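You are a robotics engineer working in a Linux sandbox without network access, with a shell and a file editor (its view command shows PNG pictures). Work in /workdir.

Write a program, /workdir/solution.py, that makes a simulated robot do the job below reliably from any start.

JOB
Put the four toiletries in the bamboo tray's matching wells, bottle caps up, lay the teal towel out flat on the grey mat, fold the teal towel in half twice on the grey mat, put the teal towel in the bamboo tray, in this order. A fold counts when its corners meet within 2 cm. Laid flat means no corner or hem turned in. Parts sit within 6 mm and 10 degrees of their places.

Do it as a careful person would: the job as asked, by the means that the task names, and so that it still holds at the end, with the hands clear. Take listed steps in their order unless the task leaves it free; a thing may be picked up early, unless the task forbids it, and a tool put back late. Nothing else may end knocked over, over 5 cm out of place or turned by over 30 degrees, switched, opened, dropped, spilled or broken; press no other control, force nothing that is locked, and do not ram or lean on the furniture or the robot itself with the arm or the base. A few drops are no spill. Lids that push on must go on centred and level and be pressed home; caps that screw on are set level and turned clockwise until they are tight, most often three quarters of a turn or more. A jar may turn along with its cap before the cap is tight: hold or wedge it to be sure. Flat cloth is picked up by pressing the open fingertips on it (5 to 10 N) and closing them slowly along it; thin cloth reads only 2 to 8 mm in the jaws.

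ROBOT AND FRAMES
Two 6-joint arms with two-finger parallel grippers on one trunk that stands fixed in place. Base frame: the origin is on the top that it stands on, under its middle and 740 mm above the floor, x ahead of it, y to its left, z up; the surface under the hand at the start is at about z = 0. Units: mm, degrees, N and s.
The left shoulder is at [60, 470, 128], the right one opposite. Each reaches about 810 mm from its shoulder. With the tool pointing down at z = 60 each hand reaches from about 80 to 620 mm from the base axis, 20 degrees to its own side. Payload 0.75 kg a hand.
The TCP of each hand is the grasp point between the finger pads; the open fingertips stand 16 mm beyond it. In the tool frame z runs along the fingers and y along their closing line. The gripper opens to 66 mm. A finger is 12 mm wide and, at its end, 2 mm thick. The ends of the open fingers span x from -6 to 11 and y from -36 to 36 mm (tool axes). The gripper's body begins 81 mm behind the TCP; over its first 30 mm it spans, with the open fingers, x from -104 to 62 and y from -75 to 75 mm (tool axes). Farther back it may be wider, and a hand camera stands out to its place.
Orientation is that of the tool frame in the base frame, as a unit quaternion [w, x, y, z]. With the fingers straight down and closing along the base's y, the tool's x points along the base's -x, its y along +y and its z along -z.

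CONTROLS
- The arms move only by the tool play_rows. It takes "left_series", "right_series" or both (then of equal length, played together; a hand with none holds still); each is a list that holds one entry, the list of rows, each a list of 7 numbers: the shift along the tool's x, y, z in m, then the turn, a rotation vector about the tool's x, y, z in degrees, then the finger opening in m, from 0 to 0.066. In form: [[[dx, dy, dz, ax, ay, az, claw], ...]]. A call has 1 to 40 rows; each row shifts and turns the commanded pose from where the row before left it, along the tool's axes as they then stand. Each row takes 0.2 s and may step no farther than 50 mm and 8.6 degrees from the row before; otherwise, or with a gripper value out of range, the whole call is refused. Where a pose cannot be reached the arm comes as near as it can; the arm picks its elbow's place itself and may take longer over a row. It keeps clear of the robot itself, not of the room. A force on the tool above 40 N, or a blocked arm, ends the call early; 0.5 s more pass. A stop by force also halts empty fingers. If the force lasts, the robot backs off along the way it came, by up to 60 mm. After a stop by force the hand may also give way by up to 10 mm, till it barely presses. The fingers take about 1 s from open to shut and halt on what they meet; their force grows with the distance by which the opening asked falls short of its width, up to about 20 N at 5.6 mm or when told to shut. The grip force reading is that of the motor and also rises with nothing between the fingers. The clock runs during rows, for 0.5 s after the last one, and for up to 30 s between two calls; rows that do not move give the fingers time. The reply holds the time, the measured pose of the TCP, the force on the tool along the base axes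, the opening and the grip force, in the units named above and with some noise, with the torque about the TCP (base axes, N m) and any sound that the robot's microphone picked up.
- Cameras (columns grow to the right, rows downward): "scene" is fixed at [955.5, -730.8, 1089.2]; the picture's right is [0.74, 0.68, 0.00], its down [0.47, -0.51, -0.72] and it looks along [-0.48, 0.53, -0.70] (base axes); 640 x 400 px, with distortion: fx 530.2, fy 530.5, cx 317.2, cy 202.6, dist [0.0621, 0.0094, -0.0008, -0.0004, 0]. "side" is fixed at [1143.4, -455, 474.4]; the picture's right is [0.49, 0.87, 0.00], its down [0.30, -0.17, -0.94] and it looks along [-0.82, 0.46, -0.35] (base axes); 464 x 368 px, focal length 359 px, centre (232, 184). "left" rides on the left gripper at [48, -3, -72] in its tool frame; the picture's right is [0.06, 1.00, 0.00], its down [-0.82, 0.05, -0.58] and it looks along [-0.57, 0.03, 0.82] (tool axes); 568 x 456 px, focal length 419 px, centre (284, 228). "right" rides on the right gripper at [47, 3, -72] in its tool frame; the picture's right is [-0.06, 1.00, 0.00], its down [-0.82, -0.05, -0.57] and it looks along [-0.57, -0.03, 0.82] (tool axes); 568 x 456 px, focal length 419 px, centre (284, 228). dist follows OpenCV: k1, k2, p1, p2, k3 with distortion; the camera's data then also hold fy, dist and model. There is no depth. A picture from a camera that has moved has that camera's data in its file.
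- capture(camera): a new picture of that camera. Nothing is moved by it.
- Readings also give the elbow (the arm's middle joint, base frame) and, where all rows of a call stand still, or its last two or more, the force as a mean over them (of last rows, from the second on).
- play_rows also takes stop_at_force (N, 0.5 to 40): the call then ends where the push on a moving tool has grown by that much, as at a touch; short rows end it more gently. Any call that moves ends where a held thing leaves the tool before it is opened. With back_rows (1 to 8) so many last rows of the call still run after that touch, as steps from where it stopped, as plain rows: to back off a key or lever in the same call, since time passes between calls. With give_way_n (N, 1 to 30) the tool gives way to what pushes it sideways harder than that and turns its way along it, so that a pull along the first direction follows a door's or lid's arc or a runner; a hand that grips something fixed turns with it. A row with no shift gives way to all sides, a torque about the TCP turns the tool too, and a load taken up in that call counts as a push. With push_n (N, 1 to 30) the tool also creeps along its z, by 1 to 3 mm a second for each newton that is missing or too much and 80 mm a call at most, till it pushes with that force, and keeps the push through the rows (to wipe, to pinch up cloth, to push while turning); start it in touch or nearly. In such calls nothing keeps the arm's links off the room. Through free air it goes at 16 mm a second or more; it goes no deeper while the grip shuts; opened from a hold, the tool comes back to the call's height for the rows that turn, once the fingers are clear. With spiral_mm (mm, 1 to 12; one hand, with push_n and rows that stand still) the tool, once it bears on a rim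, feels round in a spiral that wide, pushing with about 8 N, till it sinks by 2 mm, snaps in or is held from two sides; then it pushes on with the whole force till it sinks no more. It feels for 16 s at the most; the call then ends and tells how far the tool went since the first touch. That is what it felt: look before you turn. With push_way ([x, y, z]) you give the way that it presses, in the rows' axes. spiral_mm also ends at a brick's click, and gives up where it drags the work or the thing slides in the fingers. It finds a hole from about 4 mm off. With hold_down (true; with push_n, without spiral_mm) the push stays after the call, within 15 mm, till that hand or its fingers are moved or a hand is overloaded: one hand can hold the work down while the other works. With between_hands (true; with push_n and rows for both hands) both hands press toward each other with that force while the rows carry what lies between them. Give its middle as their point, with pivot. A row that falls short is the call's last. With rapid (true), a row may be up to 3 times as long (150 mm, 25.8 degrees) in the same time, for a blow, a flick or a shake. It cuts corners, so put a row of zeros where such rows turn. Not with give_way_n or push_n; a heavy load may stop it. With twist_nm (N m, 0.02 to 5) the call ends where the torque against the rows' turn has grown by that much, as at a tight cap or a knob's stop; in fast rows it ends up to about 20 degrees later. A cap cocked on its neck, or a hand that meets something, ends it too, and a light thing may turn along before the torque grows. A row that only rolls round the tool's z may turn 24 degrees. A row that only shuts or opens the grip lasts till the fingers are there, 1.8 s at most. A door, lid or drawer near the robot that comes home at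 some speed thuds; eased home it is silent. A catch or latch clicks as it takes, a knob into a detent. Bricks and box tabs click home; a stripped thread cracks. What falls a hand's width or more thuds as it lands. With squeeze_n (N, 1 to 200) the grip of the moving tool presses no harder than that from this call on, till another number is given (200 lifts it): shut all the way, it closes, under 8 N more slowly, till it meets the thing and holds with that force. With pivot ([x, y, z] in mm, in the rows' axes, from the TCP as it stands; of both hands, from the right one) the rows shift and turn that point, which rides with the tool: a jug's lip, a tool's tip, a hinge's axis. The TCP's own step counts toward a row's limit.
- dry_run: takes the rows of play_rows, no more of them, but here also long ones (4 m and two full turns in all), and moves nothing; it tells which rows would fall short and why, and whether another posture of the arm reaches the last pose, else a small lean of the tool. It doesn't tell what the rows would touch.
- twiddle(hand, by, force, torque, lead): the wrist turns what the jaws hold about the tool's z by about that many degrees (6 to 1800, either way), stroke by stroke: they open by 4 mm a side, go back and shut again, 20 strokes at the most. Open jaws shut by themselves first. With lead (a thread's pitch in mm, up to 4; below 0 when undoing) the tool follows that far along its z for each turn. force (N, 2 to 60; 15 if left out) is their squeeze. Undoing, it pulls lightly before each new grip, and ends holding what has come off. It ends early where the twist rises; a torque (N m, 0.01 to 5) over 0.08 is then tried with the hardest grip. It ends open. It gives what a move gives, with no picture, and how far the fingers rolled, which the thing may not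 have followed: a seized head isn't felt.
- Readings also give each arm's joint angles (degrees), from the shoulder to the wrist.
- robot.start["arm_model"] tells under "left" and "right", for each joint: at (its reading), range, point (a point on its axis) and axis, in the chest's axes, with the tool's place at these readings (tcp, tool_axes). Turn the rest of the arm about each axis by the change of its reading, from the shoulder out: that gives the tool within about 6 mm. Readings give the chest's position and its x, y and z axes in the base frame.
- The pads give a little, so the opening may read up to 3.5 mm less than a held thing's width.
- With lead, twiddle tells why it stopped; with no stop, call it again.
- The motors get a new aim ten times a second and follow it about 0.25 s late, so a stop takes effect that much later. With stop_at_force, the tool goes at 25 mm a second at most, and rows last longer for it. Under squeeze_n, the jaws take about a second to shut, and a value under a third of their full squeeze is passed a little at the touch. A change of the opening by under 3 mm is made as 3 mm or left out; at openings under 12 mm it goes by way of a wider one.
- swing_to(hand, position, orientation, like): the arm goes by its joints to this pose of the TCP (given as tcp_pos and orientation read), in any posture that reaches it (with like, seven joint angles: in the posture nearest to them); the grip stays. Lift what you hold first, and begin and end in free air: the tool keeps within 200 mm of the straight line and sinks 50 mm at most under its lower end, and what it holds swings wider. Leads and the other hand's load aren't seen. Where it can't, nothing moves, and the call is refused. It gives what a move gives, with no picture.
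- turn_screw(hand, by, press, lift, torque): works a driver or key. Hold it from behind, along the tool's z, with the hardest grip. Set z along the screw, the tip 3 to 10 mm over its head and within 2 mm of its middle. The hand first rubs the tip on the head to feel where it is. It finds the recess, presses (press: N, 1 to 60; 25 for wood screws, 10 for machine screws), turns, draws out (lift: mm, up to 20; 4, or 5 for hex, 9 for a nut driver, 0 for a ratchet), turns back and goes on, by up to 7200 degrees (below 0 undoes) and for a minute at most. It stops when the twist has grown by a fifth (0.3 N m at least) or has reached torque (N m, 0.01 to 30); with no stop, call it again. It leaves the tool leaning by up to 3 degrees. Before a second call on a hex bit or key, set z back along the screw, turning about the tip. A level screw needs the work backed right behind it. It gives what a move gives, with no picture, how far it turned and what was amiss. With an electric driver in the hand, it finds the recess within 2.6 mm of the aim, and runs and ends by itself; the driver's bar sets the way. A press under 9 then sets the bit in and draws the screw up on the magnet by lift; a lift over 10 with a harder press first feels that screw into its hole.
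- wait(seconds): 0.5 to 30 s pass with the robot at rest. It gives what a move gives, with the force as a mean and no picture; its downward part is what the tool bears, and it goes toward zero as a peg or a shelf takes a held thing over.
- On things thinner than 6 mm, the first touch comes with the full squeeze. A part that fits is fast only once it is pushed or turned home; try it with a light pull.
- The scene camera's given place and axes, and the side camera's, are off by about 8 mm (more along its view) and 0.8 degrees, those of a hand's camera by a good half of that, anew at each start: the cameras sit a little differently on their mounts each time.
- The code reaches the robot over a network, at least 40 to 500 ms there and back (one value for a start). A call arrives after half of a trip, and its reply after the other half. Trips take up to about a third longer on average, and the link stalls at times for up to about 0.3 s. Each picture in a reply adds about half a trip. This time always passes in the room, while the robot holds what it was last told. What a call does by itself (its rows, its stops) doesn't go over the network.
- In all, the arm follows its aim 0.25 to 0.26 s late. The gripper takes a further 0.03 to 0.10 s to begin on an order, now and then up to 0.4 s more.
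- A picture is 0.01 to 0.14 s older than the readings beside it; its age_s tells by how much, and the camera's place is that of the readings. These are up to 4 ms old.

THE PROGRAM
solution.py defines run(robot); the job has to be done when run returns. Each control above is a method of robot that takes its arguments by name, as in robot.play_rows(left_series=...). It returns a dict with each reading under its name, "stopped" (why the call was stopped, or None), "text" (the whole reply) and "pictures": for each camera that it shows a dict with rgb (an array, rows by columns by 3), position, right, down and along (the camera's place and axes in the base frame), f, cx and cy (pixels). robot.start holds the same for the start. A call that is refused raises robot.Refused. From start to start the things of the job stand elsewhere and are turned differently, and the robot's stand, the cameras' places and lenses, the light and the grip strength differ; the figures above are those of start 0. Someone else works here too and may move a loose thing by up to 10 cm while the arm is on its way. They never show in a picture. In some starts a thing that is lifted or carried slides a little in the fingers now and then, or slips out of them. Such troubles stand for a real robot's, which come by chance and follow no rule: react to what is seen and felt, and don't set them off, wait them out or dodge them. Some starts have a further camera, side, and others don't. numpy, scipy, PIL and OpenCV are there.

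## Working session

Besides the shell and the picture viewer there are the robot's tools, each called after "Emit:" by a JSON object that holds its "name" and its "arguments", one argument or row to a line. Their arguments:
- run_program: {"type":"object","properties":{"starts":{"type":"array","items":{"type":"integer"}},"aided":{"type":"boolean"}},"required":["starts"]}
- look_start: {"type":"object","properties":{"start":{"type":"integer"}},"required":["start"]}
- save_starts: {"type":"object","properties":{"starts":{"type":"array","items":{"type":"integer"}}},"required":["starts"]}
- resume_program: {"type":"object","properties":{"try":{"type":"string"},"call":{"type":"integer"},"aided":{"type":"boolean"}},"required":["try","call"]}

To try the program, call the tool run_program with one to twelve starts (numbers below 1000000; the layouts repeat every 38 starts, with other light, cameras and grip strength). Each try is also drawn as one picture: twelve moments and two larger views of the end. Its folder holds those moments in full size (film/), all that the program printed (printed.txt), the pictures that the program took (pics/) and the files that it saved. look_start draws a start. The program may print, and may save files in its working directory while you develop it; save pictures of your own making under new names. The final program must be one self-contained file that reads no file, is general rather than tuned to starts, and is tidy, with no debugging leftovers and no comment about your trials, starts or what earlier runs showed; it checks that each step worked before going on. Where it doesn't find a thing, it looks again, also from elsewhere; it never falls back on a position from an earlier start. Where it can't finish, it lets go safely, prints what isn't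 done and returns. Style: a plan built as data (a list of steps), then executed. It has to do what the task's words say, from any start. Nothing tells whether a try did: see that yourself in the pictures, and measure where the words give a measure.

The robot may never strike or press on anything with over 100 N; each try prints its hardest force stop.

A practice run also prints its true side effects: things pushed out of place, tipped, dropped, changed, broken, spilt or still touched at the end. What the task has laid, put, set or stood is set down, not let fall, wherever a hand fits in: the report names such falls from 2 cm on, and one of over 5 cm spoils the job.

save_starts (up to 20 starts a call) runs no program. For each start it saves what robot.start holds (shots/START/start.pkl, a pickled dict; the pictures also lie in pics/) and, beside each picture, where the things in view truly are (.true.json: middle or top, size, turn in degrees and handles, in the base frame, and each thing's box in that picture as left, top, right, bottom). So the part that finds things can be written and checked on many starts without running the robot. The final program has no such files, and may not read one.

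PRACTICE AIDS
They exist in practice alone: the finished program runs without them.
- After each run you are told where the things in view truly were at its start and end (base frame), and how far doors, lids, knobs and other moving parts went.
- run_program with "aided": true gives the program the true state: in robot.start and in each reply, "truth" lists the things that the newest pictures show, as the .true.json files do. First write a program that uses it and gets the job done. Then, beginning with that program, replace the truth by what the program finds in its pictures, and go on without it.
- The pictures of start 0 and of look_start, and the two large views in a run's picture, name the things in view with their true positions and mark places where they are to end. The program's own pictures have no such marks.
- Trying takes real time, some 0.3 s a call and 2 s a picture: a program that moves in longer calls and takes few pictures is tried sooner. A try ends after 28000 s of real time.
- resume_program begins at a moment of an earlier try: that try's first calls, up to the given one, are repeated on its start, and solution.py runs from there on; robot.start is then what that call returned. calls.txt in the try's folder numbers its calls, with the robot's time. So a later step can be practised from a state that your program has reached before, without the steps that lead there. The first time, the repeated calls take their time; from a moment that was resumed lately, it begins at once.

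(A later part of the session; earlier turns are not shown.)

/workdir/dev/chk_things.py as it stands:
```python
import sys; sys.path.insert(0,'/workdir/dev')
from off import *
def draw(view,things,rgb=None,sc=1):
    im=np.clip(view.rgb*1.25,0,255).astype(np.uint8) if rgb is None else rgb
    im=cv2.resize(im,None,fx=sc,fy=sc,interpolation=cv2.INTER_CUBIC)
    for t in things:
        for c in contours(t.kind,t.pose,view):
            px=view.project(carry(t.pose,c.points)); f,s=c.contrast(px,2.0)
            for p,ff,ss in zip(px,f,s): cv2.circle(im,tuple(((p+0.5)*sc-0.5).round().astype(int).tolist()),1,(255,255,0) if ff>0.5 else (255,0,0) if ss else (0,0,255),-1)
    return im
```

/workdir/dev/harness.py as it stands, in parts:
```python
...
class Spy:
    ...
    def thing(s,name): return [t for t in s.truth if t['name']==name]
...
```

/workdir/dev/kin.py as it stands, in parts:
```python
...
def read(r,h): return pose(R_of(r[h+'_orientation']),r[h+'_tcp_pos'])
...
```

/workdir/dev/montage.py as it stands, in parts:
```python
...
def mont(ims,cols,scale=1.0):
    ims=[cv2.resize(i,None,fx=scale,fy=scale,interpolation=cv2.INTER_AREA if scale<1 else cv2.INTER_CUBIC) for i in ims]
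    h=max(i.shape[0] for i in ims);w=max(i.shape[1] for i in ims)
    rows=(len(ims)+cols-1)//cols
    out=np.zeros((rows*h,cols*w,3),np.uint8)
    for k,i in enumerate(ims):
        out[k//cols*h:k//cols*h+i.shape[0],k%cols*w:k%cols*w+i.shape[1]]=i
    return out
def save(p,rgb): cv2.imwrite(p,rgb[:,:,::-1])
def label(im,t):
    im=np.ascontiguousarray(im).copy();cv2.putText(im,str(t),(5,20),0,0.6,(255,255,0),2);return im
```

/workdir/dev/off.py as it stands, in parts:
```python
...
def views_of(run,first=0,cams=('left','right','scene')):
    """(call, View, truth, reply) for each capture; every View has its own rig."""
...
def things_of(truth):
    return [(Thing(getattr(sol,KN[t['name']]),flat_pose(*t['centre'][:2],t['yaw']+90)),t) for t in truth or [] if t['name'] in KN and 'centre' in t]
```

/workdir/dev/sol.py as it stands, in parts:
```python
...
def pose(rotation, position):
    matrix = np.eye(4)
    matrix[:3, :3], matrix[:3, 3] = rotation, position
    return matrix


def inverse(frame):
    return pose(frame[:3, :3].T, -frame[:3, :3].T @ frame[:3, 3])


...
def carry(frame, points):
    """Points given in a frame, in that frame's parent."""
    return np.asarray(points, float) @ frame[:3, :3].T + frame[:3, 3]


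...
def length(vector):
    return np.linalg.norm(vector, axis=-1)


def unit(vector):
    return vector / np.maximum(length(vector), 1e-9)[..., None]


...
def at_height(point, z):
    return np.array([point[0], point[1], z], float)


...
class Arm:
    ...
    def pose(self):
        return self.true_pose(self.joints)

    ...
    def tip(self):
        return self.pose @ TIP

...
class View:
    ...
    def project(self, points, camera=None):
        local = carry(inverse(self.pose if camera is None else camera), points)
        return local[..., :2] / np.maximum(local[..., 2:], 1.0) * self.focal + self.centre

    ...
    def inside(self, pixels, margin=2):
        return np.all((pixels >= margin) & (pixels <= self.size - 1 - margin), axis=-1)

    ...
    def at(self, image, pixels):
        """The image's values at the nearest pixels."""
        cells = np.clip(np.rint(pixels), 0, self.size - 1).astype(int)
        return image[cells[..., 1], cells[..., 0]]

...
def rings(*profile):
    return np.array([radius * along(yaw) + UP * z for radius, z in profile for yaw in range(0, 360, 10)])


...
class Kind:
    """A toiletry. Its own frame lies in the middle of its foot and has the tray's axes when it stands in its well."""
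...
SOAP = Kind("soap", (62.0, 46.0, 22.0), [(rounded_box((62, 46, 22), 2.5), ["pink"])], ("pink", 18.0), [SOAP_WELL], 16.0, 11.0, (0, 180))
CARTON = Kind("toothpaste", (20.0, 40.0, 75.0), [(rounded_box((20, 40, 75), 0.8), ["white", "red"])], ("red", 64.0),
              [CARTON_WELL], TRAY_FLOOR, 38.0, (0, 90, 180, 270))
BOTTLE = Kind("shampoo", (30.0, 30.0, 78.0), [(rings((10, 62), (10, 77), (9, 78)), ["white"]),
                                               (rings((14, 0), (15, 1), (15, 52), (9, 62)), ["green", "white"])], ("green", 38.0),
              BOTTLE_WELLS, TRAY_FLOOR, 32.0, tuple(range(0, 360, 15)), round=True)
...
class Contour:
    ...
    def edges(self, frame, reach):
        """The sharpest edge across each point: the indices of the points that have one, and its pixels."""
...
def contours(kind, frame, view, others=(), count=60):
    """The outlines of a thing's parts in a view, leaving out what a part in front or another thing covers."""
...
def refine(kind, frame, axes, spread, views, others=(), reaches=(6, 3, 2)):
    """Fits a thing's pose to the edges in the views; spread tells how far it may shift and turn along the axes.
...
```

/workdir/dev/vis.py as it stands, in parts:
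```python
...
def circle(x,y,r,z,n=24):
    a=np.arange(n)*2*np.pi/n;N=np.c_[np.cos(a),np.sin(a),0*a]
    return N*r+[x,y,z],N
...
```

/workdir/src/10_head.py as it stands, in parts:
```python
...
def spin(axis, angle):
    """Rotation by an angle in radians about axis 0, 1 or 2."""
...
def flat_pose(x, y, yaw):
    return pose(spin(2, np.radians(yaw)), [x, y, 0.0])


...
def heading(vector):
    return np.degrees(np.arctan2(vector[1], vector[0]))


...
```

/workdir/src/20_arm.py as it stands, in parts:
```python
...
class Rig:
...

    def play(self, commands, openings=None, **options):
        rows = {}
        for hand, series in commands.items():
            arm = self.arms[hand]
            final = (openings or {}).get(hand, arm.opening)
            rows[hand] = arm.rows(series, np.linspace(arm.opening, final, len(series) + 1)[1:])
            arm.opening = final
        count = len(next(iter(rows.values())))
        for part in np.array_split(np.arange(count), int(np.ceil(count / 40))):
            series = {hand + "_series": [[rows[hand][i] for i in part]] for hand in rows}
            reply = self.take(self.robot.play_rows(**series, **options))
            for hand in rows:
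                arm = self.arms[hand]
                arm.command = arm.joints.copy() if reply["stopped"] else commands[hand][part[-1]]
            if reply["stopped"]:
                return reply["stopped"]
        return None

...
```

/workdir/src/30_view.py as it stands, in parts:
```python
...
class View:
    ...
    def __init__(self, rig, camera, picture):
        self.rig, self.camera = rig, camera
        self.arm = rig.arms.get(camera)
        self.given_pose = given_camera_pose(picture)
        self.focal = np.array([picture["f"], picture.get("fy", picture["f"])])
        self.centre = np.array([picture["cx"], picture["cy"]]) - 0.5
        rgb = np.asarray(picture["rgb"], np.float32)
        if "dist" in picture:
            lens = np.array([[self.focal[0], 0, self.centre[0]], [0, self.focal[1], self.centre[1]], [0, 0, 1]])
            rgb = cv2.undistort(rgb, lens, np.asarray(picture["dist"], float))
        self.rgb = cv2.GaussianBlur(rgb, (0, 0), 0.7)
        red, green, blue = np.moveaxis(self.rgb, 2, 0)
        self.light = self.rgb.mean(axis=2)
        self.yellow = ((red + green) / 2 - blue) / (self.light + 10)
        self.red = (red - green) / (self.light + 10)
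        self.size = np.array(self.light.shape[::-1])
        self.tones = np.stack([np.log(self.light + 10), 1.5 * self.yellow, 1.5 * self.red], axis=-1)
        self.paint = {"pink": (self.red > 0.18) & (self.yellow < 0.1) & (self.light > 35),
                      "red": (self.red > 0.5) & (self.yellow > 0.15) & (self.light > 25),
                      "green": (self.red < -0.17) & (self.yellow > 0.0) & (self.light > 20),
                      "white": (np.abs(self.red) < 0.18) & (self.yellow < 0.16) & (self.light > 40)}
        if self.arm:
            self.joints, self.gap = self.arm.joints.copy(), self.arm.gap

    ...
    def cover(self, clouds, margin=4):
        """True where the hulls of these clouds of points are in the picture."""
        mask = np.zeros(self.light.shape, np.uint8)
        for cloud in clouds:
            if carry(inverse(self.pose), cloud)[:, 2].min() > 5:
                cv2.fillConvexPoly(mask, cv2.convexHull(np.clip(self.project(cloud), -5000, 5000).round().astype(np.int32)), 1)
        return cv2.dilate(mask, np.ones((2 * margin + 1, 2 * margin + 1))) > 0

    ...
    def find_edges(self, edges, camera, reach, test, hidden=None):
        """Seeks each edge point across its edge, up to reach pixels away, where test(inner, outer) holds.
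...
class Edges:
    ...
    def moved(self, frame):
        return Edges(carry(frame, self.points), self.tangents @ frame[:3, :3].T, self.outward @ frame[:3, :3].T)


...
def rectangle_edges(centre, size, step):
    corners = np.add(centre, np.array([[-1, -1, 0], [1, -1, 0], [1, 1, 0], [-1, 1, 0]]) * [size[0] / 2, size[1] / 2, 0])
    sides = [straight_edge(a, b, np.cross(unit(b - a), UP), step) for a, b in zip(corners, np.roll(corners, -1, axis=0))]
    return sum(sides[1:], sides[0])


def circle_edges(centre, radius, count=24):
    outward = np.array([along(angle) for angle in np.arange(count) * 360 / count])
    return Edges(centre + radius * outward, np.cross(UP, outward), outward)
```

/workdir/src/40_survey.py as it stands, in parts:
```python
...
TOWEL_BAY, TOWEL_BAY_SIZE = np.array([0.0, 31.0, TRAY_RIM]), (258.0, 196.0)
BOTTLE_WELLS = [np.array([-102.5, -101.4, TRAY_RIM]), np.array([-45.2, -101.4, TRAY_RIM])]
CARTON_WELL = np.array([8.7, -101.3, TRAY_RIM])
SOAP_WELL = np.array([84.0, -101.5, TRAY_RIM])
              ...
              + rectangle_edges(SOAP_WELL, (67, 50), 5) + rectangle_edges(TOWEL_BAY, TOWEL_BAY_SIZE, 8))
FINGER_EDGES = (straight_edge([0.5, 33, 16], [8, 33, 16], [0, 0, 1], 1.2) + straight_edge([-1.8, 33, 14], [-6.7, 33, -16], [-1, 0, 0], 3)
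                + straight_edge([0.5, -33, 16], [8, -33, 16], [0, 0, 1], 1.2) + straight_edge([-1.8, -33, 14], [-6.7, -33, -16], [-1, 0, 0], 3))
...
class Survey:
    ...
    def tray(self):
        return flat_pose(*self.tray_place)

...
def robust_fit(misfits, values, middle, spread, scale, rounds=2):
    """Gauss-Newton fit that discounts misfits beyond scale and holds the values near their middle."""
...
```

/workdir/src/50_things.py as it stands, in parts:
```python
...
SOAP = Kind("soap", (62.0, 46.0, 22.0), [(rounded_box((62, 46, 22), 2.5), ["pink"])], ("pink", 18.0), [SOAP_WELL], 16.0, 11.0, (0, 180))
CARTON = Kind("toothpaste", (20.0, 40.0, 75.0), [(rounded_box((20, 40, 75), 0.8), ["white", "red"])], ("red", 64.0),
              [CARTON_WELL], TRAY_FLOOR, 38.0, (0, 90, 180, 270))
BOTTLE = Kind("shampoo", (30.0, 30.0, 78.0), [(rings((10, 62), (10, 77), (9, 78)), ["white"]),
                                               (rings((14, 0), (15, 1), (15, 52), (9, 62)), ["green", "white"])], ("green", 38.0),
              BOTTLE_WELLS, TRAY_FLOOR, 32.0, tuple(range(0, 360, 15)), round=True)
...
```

View /workdir/view/a.png

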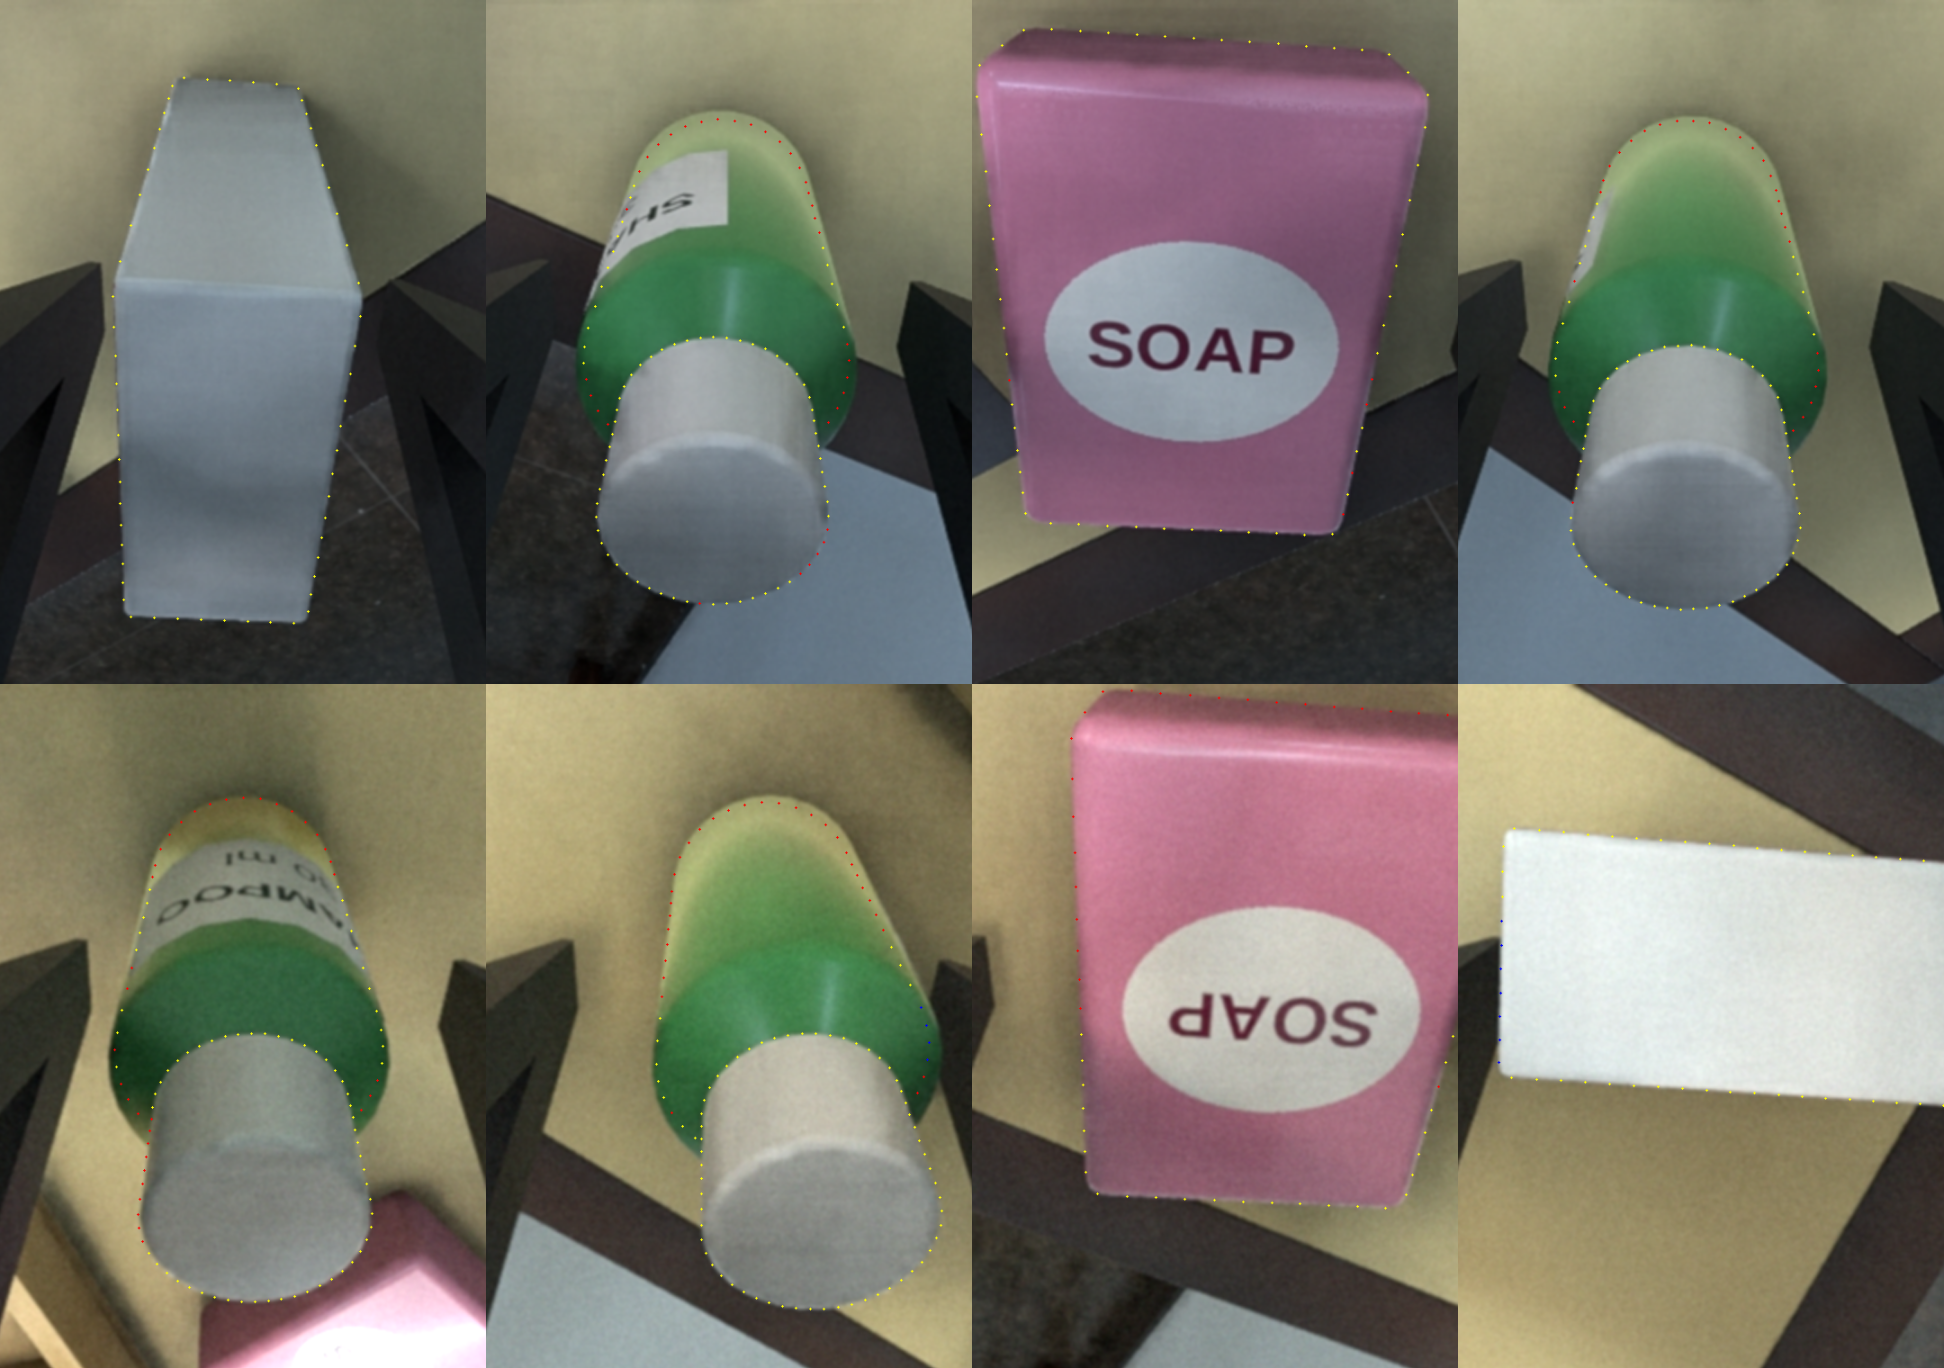

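```bash
cd /workdir && python3 - <<'E'
import sys; sys.path.insert(0,'dev')
from chk_things import *
# colours in the side views of all starts and the hand views
res={k:[] for k in ('pink','red','green','cap','ctop','rim')}
def add(v,truth):
    for th,t in things_of(truth):
        cam=v.pose[:3,3]
        def col(p):
            px=v.project(carry(th.pose,p))
            return [v.at(v.light,px),v.at(v.yellow,px),v.at(v.red,px)] if v.inside(px) and not v.at(v.fingers,px) else None
        toward=unit(at_height(carry(inverse(th.pose),cam),0))
        for k,p in {SOAP:[('pink',[24,0,22]),('pink',[-24,0,22])],CARTON:[('red',[10*np.sign(toward[0]),0,64])][:int(abs(toward[0])>0.7)]+[('ctop',[0,0,75])],BOTTLE:[('green',13*toward+[0,0,57]),('cap',[0,0,78])]}[th.kind]:
            c=col(np.array(p,float))
            if c: res[k].append(c)
for s in (0,5,7,8,12,24,28,33):
    for i,v,t,d in views_of(f'022_start{s}',23,('left',)):
        if v.gap>60:
            T=[]
            for th,tt in things_of(t):
                if tt['tilt']<3 and tt['foot_top_z'][0]<1:
                    f,sc=refine(th.kind,th.pose,np.eye(3),[10,10,1,.3,.3,10],[v],reaches=(10,5,2))
                    if sc>0.45: T.append(dict(tt,centre=list(f[:3,3])))
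            add(v,T)
for k,r in res.items():
    if r: print(k,len(r),*[np.percentile(np.array(r)[:,j],[2,10,50,90,98]) for j in range(3)], 'y/r',np.percentile(np.array(r)[:,1]/np.array(r)[:,2],[5,50,95]))
# bottle dimensions
import sol
data=[]
for s in (0,7,8,12,24,28,33):
    for i,v,t,d in views_of(f'022_start{s}',29,('left',)):
        for th,tt in things_of(t):
            if th.kind is BOTTLE and tt['tilt']<2 and tt['foot_top_z'][0]<1 and length(th.middle-v.arm.tip[:3,3])<15 and v.gap>40: v.paint['any']=v.light>12; data.append([v,th.pose])
print(len(data))
def kind(p): return Kind('b',(30,30,78),[(rings((p[0],p[1]),(p[0],78-p[4]),(p[0]-p[4],78)),['white']),(rings((14.5,0),(15,.5),(15,p[2]),(p[3],p[1])),['any'])],0,0,0,0,0,True)
def cost(p,upd=False):
    K=kind(p); tot=0
    for e in data:
        f,sc=refine(K,e[1],np.eye(3),[10,10,1.0,.5,.5,.01],[e[0]],reaches=(8,4,2) if upd else (3,2))
        if upd: e[1]=f; f0=f.copy(); f0[2,3]=0; e[1]=pose(np.eye(3),f0[:3,3])
        for c in contours(K,f,e[0]):
            i,px=c.edges(f,5); r=np.sum((e[0].project(carry(f,c.points[i]))-px)*c.normals[i],1); tot+=np.log(1+(r/0.7)**2).sum()+3*(len(c.points)-len(i))
    return tot/len(data)
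p=np.array([10,63,55,10,0.8]); cost(p,True); best=cost(p); print(best)
for step in (1,0.5,0.25):
  for rnd in range(2):
    for j,sc in enumerate((0.4,1.5,2,1.5,0.6)):
        for sg in (1,-1):
            q=p.copy(); q[j]+=sg*sc*step
            if q[4]<0.05: continue
            c=cost(q)
            if c<best: best,p=c,q; break
  cost(p,True); best=cost(p); print(p,best)
E
```

```text
pink 43 [ 86.65  96.47 129.71 161.25 181.12] [-0.07 -0.07 -0.05  0.06  0.08] [0.25 0.3  0.35 0.39 0.43] y/r [-0.21 -0.14  0.19]
red 7 [52.61 53.59 73.14 93.7  98.22] [0.07 0.28 0.51 0.7  0.82] [0.05 0.28 0.73 1.24 1.41] y/r [-3.96  0.64  0.89]
green 29 [ 42.15  56.45  80.2  100.2  121.49] [-0.01  0.03  0.12  0.17  0.24] [-0.7  -0.69 -0.65 -0.51 -0.31] y/r [-0.33 -0.18 -0.02]
cap 29 [119.99 132.21 168.54 196.83 225.65] [-0.12 -0.12 -0.09  0.    0.02] [-0.1  -0.09 -0.07 -0.03 -0.01] y/r [-1.19  1.06  1.59]
ctop 15 [116.79 136.11 182.35 221.64 233.76] [-0.13 -0.12 -0.08 -0.01 -0.  ] [-0.09 -0.09 -0.07 -0.04 -0.03] y/r [0.21 1.04 1.57]
14
203.99097278766024
[ 9.6 63.  55.  10.   0.8] 92.86762398419857
[ 9.6 63.  55.  10.   0.8] 83.91186296286985
[ 9.6  62.62 55.   10.38  0.8 ] 81.82507638448614
```

```bash
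cd /workdir && python3 - <<'E'
s=open('src/50_things.py').read()
s=s.replace('''[(rings((10, 62), (10, 77), (9, 78)), ["white"]),''','''[(rings((9.6, 62.5), (9.6, 77.2), (8.8, 78)), ["white"]),''')
s=s.replace('''(rings((14, 0), (15, 1), (15, 52), (9, 62)), ["green", "white"])]''','''(rings((14.5, 0), (15, 0.5), (15, 54.8), (10, 62.5)), ["glossy"])]''')
s=s.replace('("red", 64.0)','("red", 68.0)')
open('src/50_things.py','w').write(s)
s=open('src/30_view.py').read()
s=s.replace('''(self.red > 0.18) & (self.yellow < 0.1) & (self.light > 35)''','''(self.red > 0.18) & (self.yellow < 0.5 * self.red) & (self.light > 40)''')
s=s.replace('''(self.red > 0.5) & (self.yellow > 0.15) & (self.light > 25)''','''(self.red > 0.5) & (self.yellow > 0.4 * self.red) & (self.light > 20)''')
s=s.replace('''"green": (self.red < -0.17) & (self.yellow > 0.0) & (self.light > 20),''','''"green": (self.red < -0.25) & (self.yellow > -0.06) & (self.light > 20),
                      "glossy": (self.red < 0.2) & (self.yellow > -0.15) & (self.light > 15),''')
open('src/30_view.py','w').write(s)
s=open('src/20_arm.py').read()
s=s.replace('''    def play(self, commands, openings=None, **options):
        rows = {}
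''','''    def play(self, commands, openings=None, **options):
        while True:
            long = [index for hand, series in commands.items() for index, row in enumerate(self.arms[hand].rows(series, np.zeros(len(series))))
                    if length(row[:3]) > 0.049 or length(row[3:6]) > 8.4]
            if not long:
                break
            commands = {hand: series[:long[0]] + [(([self.arms[hand].command] + series)[long[0]] + series[long[0]]) / 2] + series[long[0]:]
                        for hand, series in commands.items()}
        rows = {}
''')
open('src/20_arm.py','w').write(s)
E
cat >> src/55_see_things.py <<'E'


def sight_tray(tray, views, things, spread, reaches):
    """Fits the tray's place, height and yaw to the edges of its wells; also gives the number of edge points that agree."""
    hidden = [view.fingers | view.cover([carry(thing.pose, points) for thing in things for points, _ in thing.kind.parts]) for view in views]
    pivot = pose(np.eye(3), carry(tray, CARTON_WELL))

    def placed(values):
        return pivot @ pose(spin(2, np.radians(values[3])), values[:3]) @ inverse(pivot) @ tray

    values = np.zeros(4)
    for reach in reaches:
        found = [view.find_edges(CLOSE_TRAY_EDGES.moved(placed(values)), view.pose, reach, well_border, mask) for view, mask in zip(views, hidden)]

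        def misfits(values):
            return np.concatenate([np.sum((view.project(carry(placed(values), CLOSE_TRAY_EDGES.points[index])) - pixels) * normals, axis=1)
                                   for view, (index, pixels, normals) in zip(views, found)])

        values, misfit, _ = robust_fit(misfits, values, np.zeros(4), np.array(spread, float), max(0.7, reach / 5))
    return placed(values), int(np.sum(np.abs(misfit) < 1.5))
E
python3 - <<'E'
s=open('/workdir/src/40_survey.py').read()
s=s.replace('''FINGER_EDGES =''','''CLOSE_TRAY_EDGES = (circle_edges(BOTTLE_WELLS[0], 17, 48) + circle_edges(BOTTLE_WELLS[1], 17, 48) + rectangle_edges(CARTON_WELL, (23, 43), 2)
                    + rectangle_edges(SOAP_WELL, (67, 50), 3) + rectangle_edges(TOWEL_BAY, TOWEL_BAY_SIZE, 5))
FINGER_EDGES =''',1)
open('/workdir/src/40_survey.py','w').write(s)
E
python3 dev/build.py; python3 - <<'E'
import sys; sys.path.insert(0,'dev')
from chk_things import *
ims=[]
for s in (0,28,33,24):
    c=pickle.load(open(f'runs/022_start{s}/cal.pkl','rb')); tray=flat_pose(*c['tray']); out=''
    for i,v,t,d in views_of(f'022_start{s}',29,('left',)):
        tip=v.arm.tip[:3,3]; loc=carry(inverse(tray),tip)
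        if abs(loc[0])<120 and -120<loc[1]<40:
            tt=[x for x in t if 'tray' in x['name'] and 'centre' in x]
            T=[]
            for th,x in things_of(t): th.pose[2,3]=x['foot_top_z'][0]; th.pose[:2,3]+=tray[:2,3]-np.array(tt[0]['centre'][:2]) if tt else 0; T.append(th)
            f,n=sight_tray(tray,[v],T,[3,3,1,1],[14,7,3,2]); w=at_height(loc,24)
            out+=f'\n  {i} gap{v.gap:.0f} z{tip[2]:.0f} n{n} d{carry(f,w)-carry(tray,w)} yaw{heading(f[:,0])-c["tray"][2]:.2f} truth{tt and tt[0]["centre"][:2]}'
            if s in (0,28) and (v.gap<50):
                im=draw(v,T); e=CLOSE_TRAY_EDGES.moved(f)
                for p in v.project(e.points): cv2.circle(im,tuple(p.round().astype(int).tolist()),1,(0,255,255),-1)
                ims.append(label(im[:330],f'{s}@{i}'))
    print(s,out)
save('view/a.png',mont(ims[:9],3,1.1))
E
```

```text
0 
  42 gap19 z72 n110 d[-0.04  0.11 -0.37] yaw0.10 truth[338.0, 360.0]
  47 gap32 z106 n143 d[ 0.03  0.05 -0.54] yaw0.12 truth[338.0, 360.0]
  63 gap28 z67 n18 d[ 0.18 -0.48 -0.01] yaw-0.03 truth[338.0, 360.0]
  68 gap42 z104 n125 d[-0.54  0.06 -0.09] yaw0.01 truth[338.0, 360.0]
  79 gap45 z43 n2 d[-0.   -0.11 -0.  ] yaw-0.02 truth[338.0, 360.0]
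  83 gap58 z106 n20 d[-0.87 -0.33 -0.06] yaw-0.06 truth[338.0, 360.0]
  94 gap28 z66 n34 d[-0.2   0.19 -0.51] yaw-0.22 truth[338.0, 360.0]
  99 gap42 z106 n35 d[-1.02 -0.26 -0.15] yaw-0.12 truth[338.0, 360.0]
  101 gap42 z185 n59 d[-0.57 -0.26  0.6 ] yaw0.03 truth[338.0, 360.0]
28 
  40 gap28 z66 n34 d[-0.27 -0.29 -0.23] yaw0.31 truth[338.0, 410.0]
  45 gap42 z105 n26 d[-0.09 -0.45 -0.  ] yaw0.06 truth[338.0, 410.0]
  57 gap28 z66 n61 d[ 0.35  0.12 -0.12] yaw0.05 truth[338.0, 410.0]
  62 gap42 z105 n192 d[ 0.14  0.17 -0.17] yaw0.11 truth[338.0, 410.0]
  74 gap45 z43 n3 d[ 0.31 -0.14  0.03] yaw-0.08 truth[338.0, 410.0]
  78 gap58 z107 n20 d[ 0.37 -0.03  0.02] yaw0.07 truth[338.0, 410.0]
  91 gap38 z72 n12 d[-0.62 -0.56 -0.24] yaw-0.16 truth[338.0, 410.0]
  96 gap52 z109 n35 d[-0.25 -0.69  0.21] yaw-0.16 truth[338.0, 410.0]
  98 gap52 z186 n69 d[0.14 0.03 0.22] yaw-0.22 truth[338.0, 410.0]
33 
  42 gap28 z66 n33 d[ 0.1   0.11 -0.27] yaw0.36 truth[388.0, 410.0]
  47 gap42 z103 n25 d[ 0.04 -0.42 -0.01] yaw-0.05 truth[388.0, 410.0]
  63 gap0 z41 n29 d[ 0.   -0.31 -0.16] yaw0.06 truth[388.0, 410.0]
  67 gap58 z106 n222 d[-0.95 -0.3  -0.88] yaw0.05 truth[388.0, 410.0]
  82 gap28 z67 n24 d[-0.47  0.05 -0.46] yaw-0.26 truth[388.0, 410.0]
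  87 gap42 z105 n23 d[-0.38 -0.25  0.03] yaw-0.05 truth[388.0, 410.0]
  103 gap19 z71 n63 d[-0.8   0.47  0.32] yaw0.06 truth[388.0, 410.0]
  108 gap32 z104 n73 d[-0.6   0.52  0.43] yaw-0.04 truth[388.0, 410.0]
  110 gap32 z183 n61 d[-0.71 -0.44  0.17] yaw-0.11 truth[388.0, 410.0]
24 
  44 gap28 z66 n100 d[ 0.85 -0.25 -0.35] yaw-0.05 truth[388.0, 310.0]
  49 gap42 z105 n242 d[-0.14 -0.29  0.12] yaw0.11 truth[388.0, 310.0]
  64 gap28 z66 n76 d[ 0.5  -0.09 -0.25] yaw0.10 truth[388.0, 310.0]
  69 gap42 z103 n190 d[ 0.2  -0.25 -0.05] yaw0.09 truth[388.0, 310.0]
  85 gap45 z40 n25 d[-0.56 -0.07 -0.38] yaw0.09 truth[388.0, 310.0]
  89 gap58 z106 n39 d[-0.31 -0.35  0.42] yaw-0.09 truth[388.0, 310.0]
  102 gap38 z71 n48 d[-0.58  0.1  -0.7 ] yaw-0.03 truth[388.0, 310.0]
  107 gap52 z101 n28 d[ 0.16  1.47 -0.28] yaw-0.20 truth[374.0, 312.0]
  109 gap52 z182 n48 d[-7.43  1.79  0.08] yaw-0.21 truth[374.0, 312.0]
```

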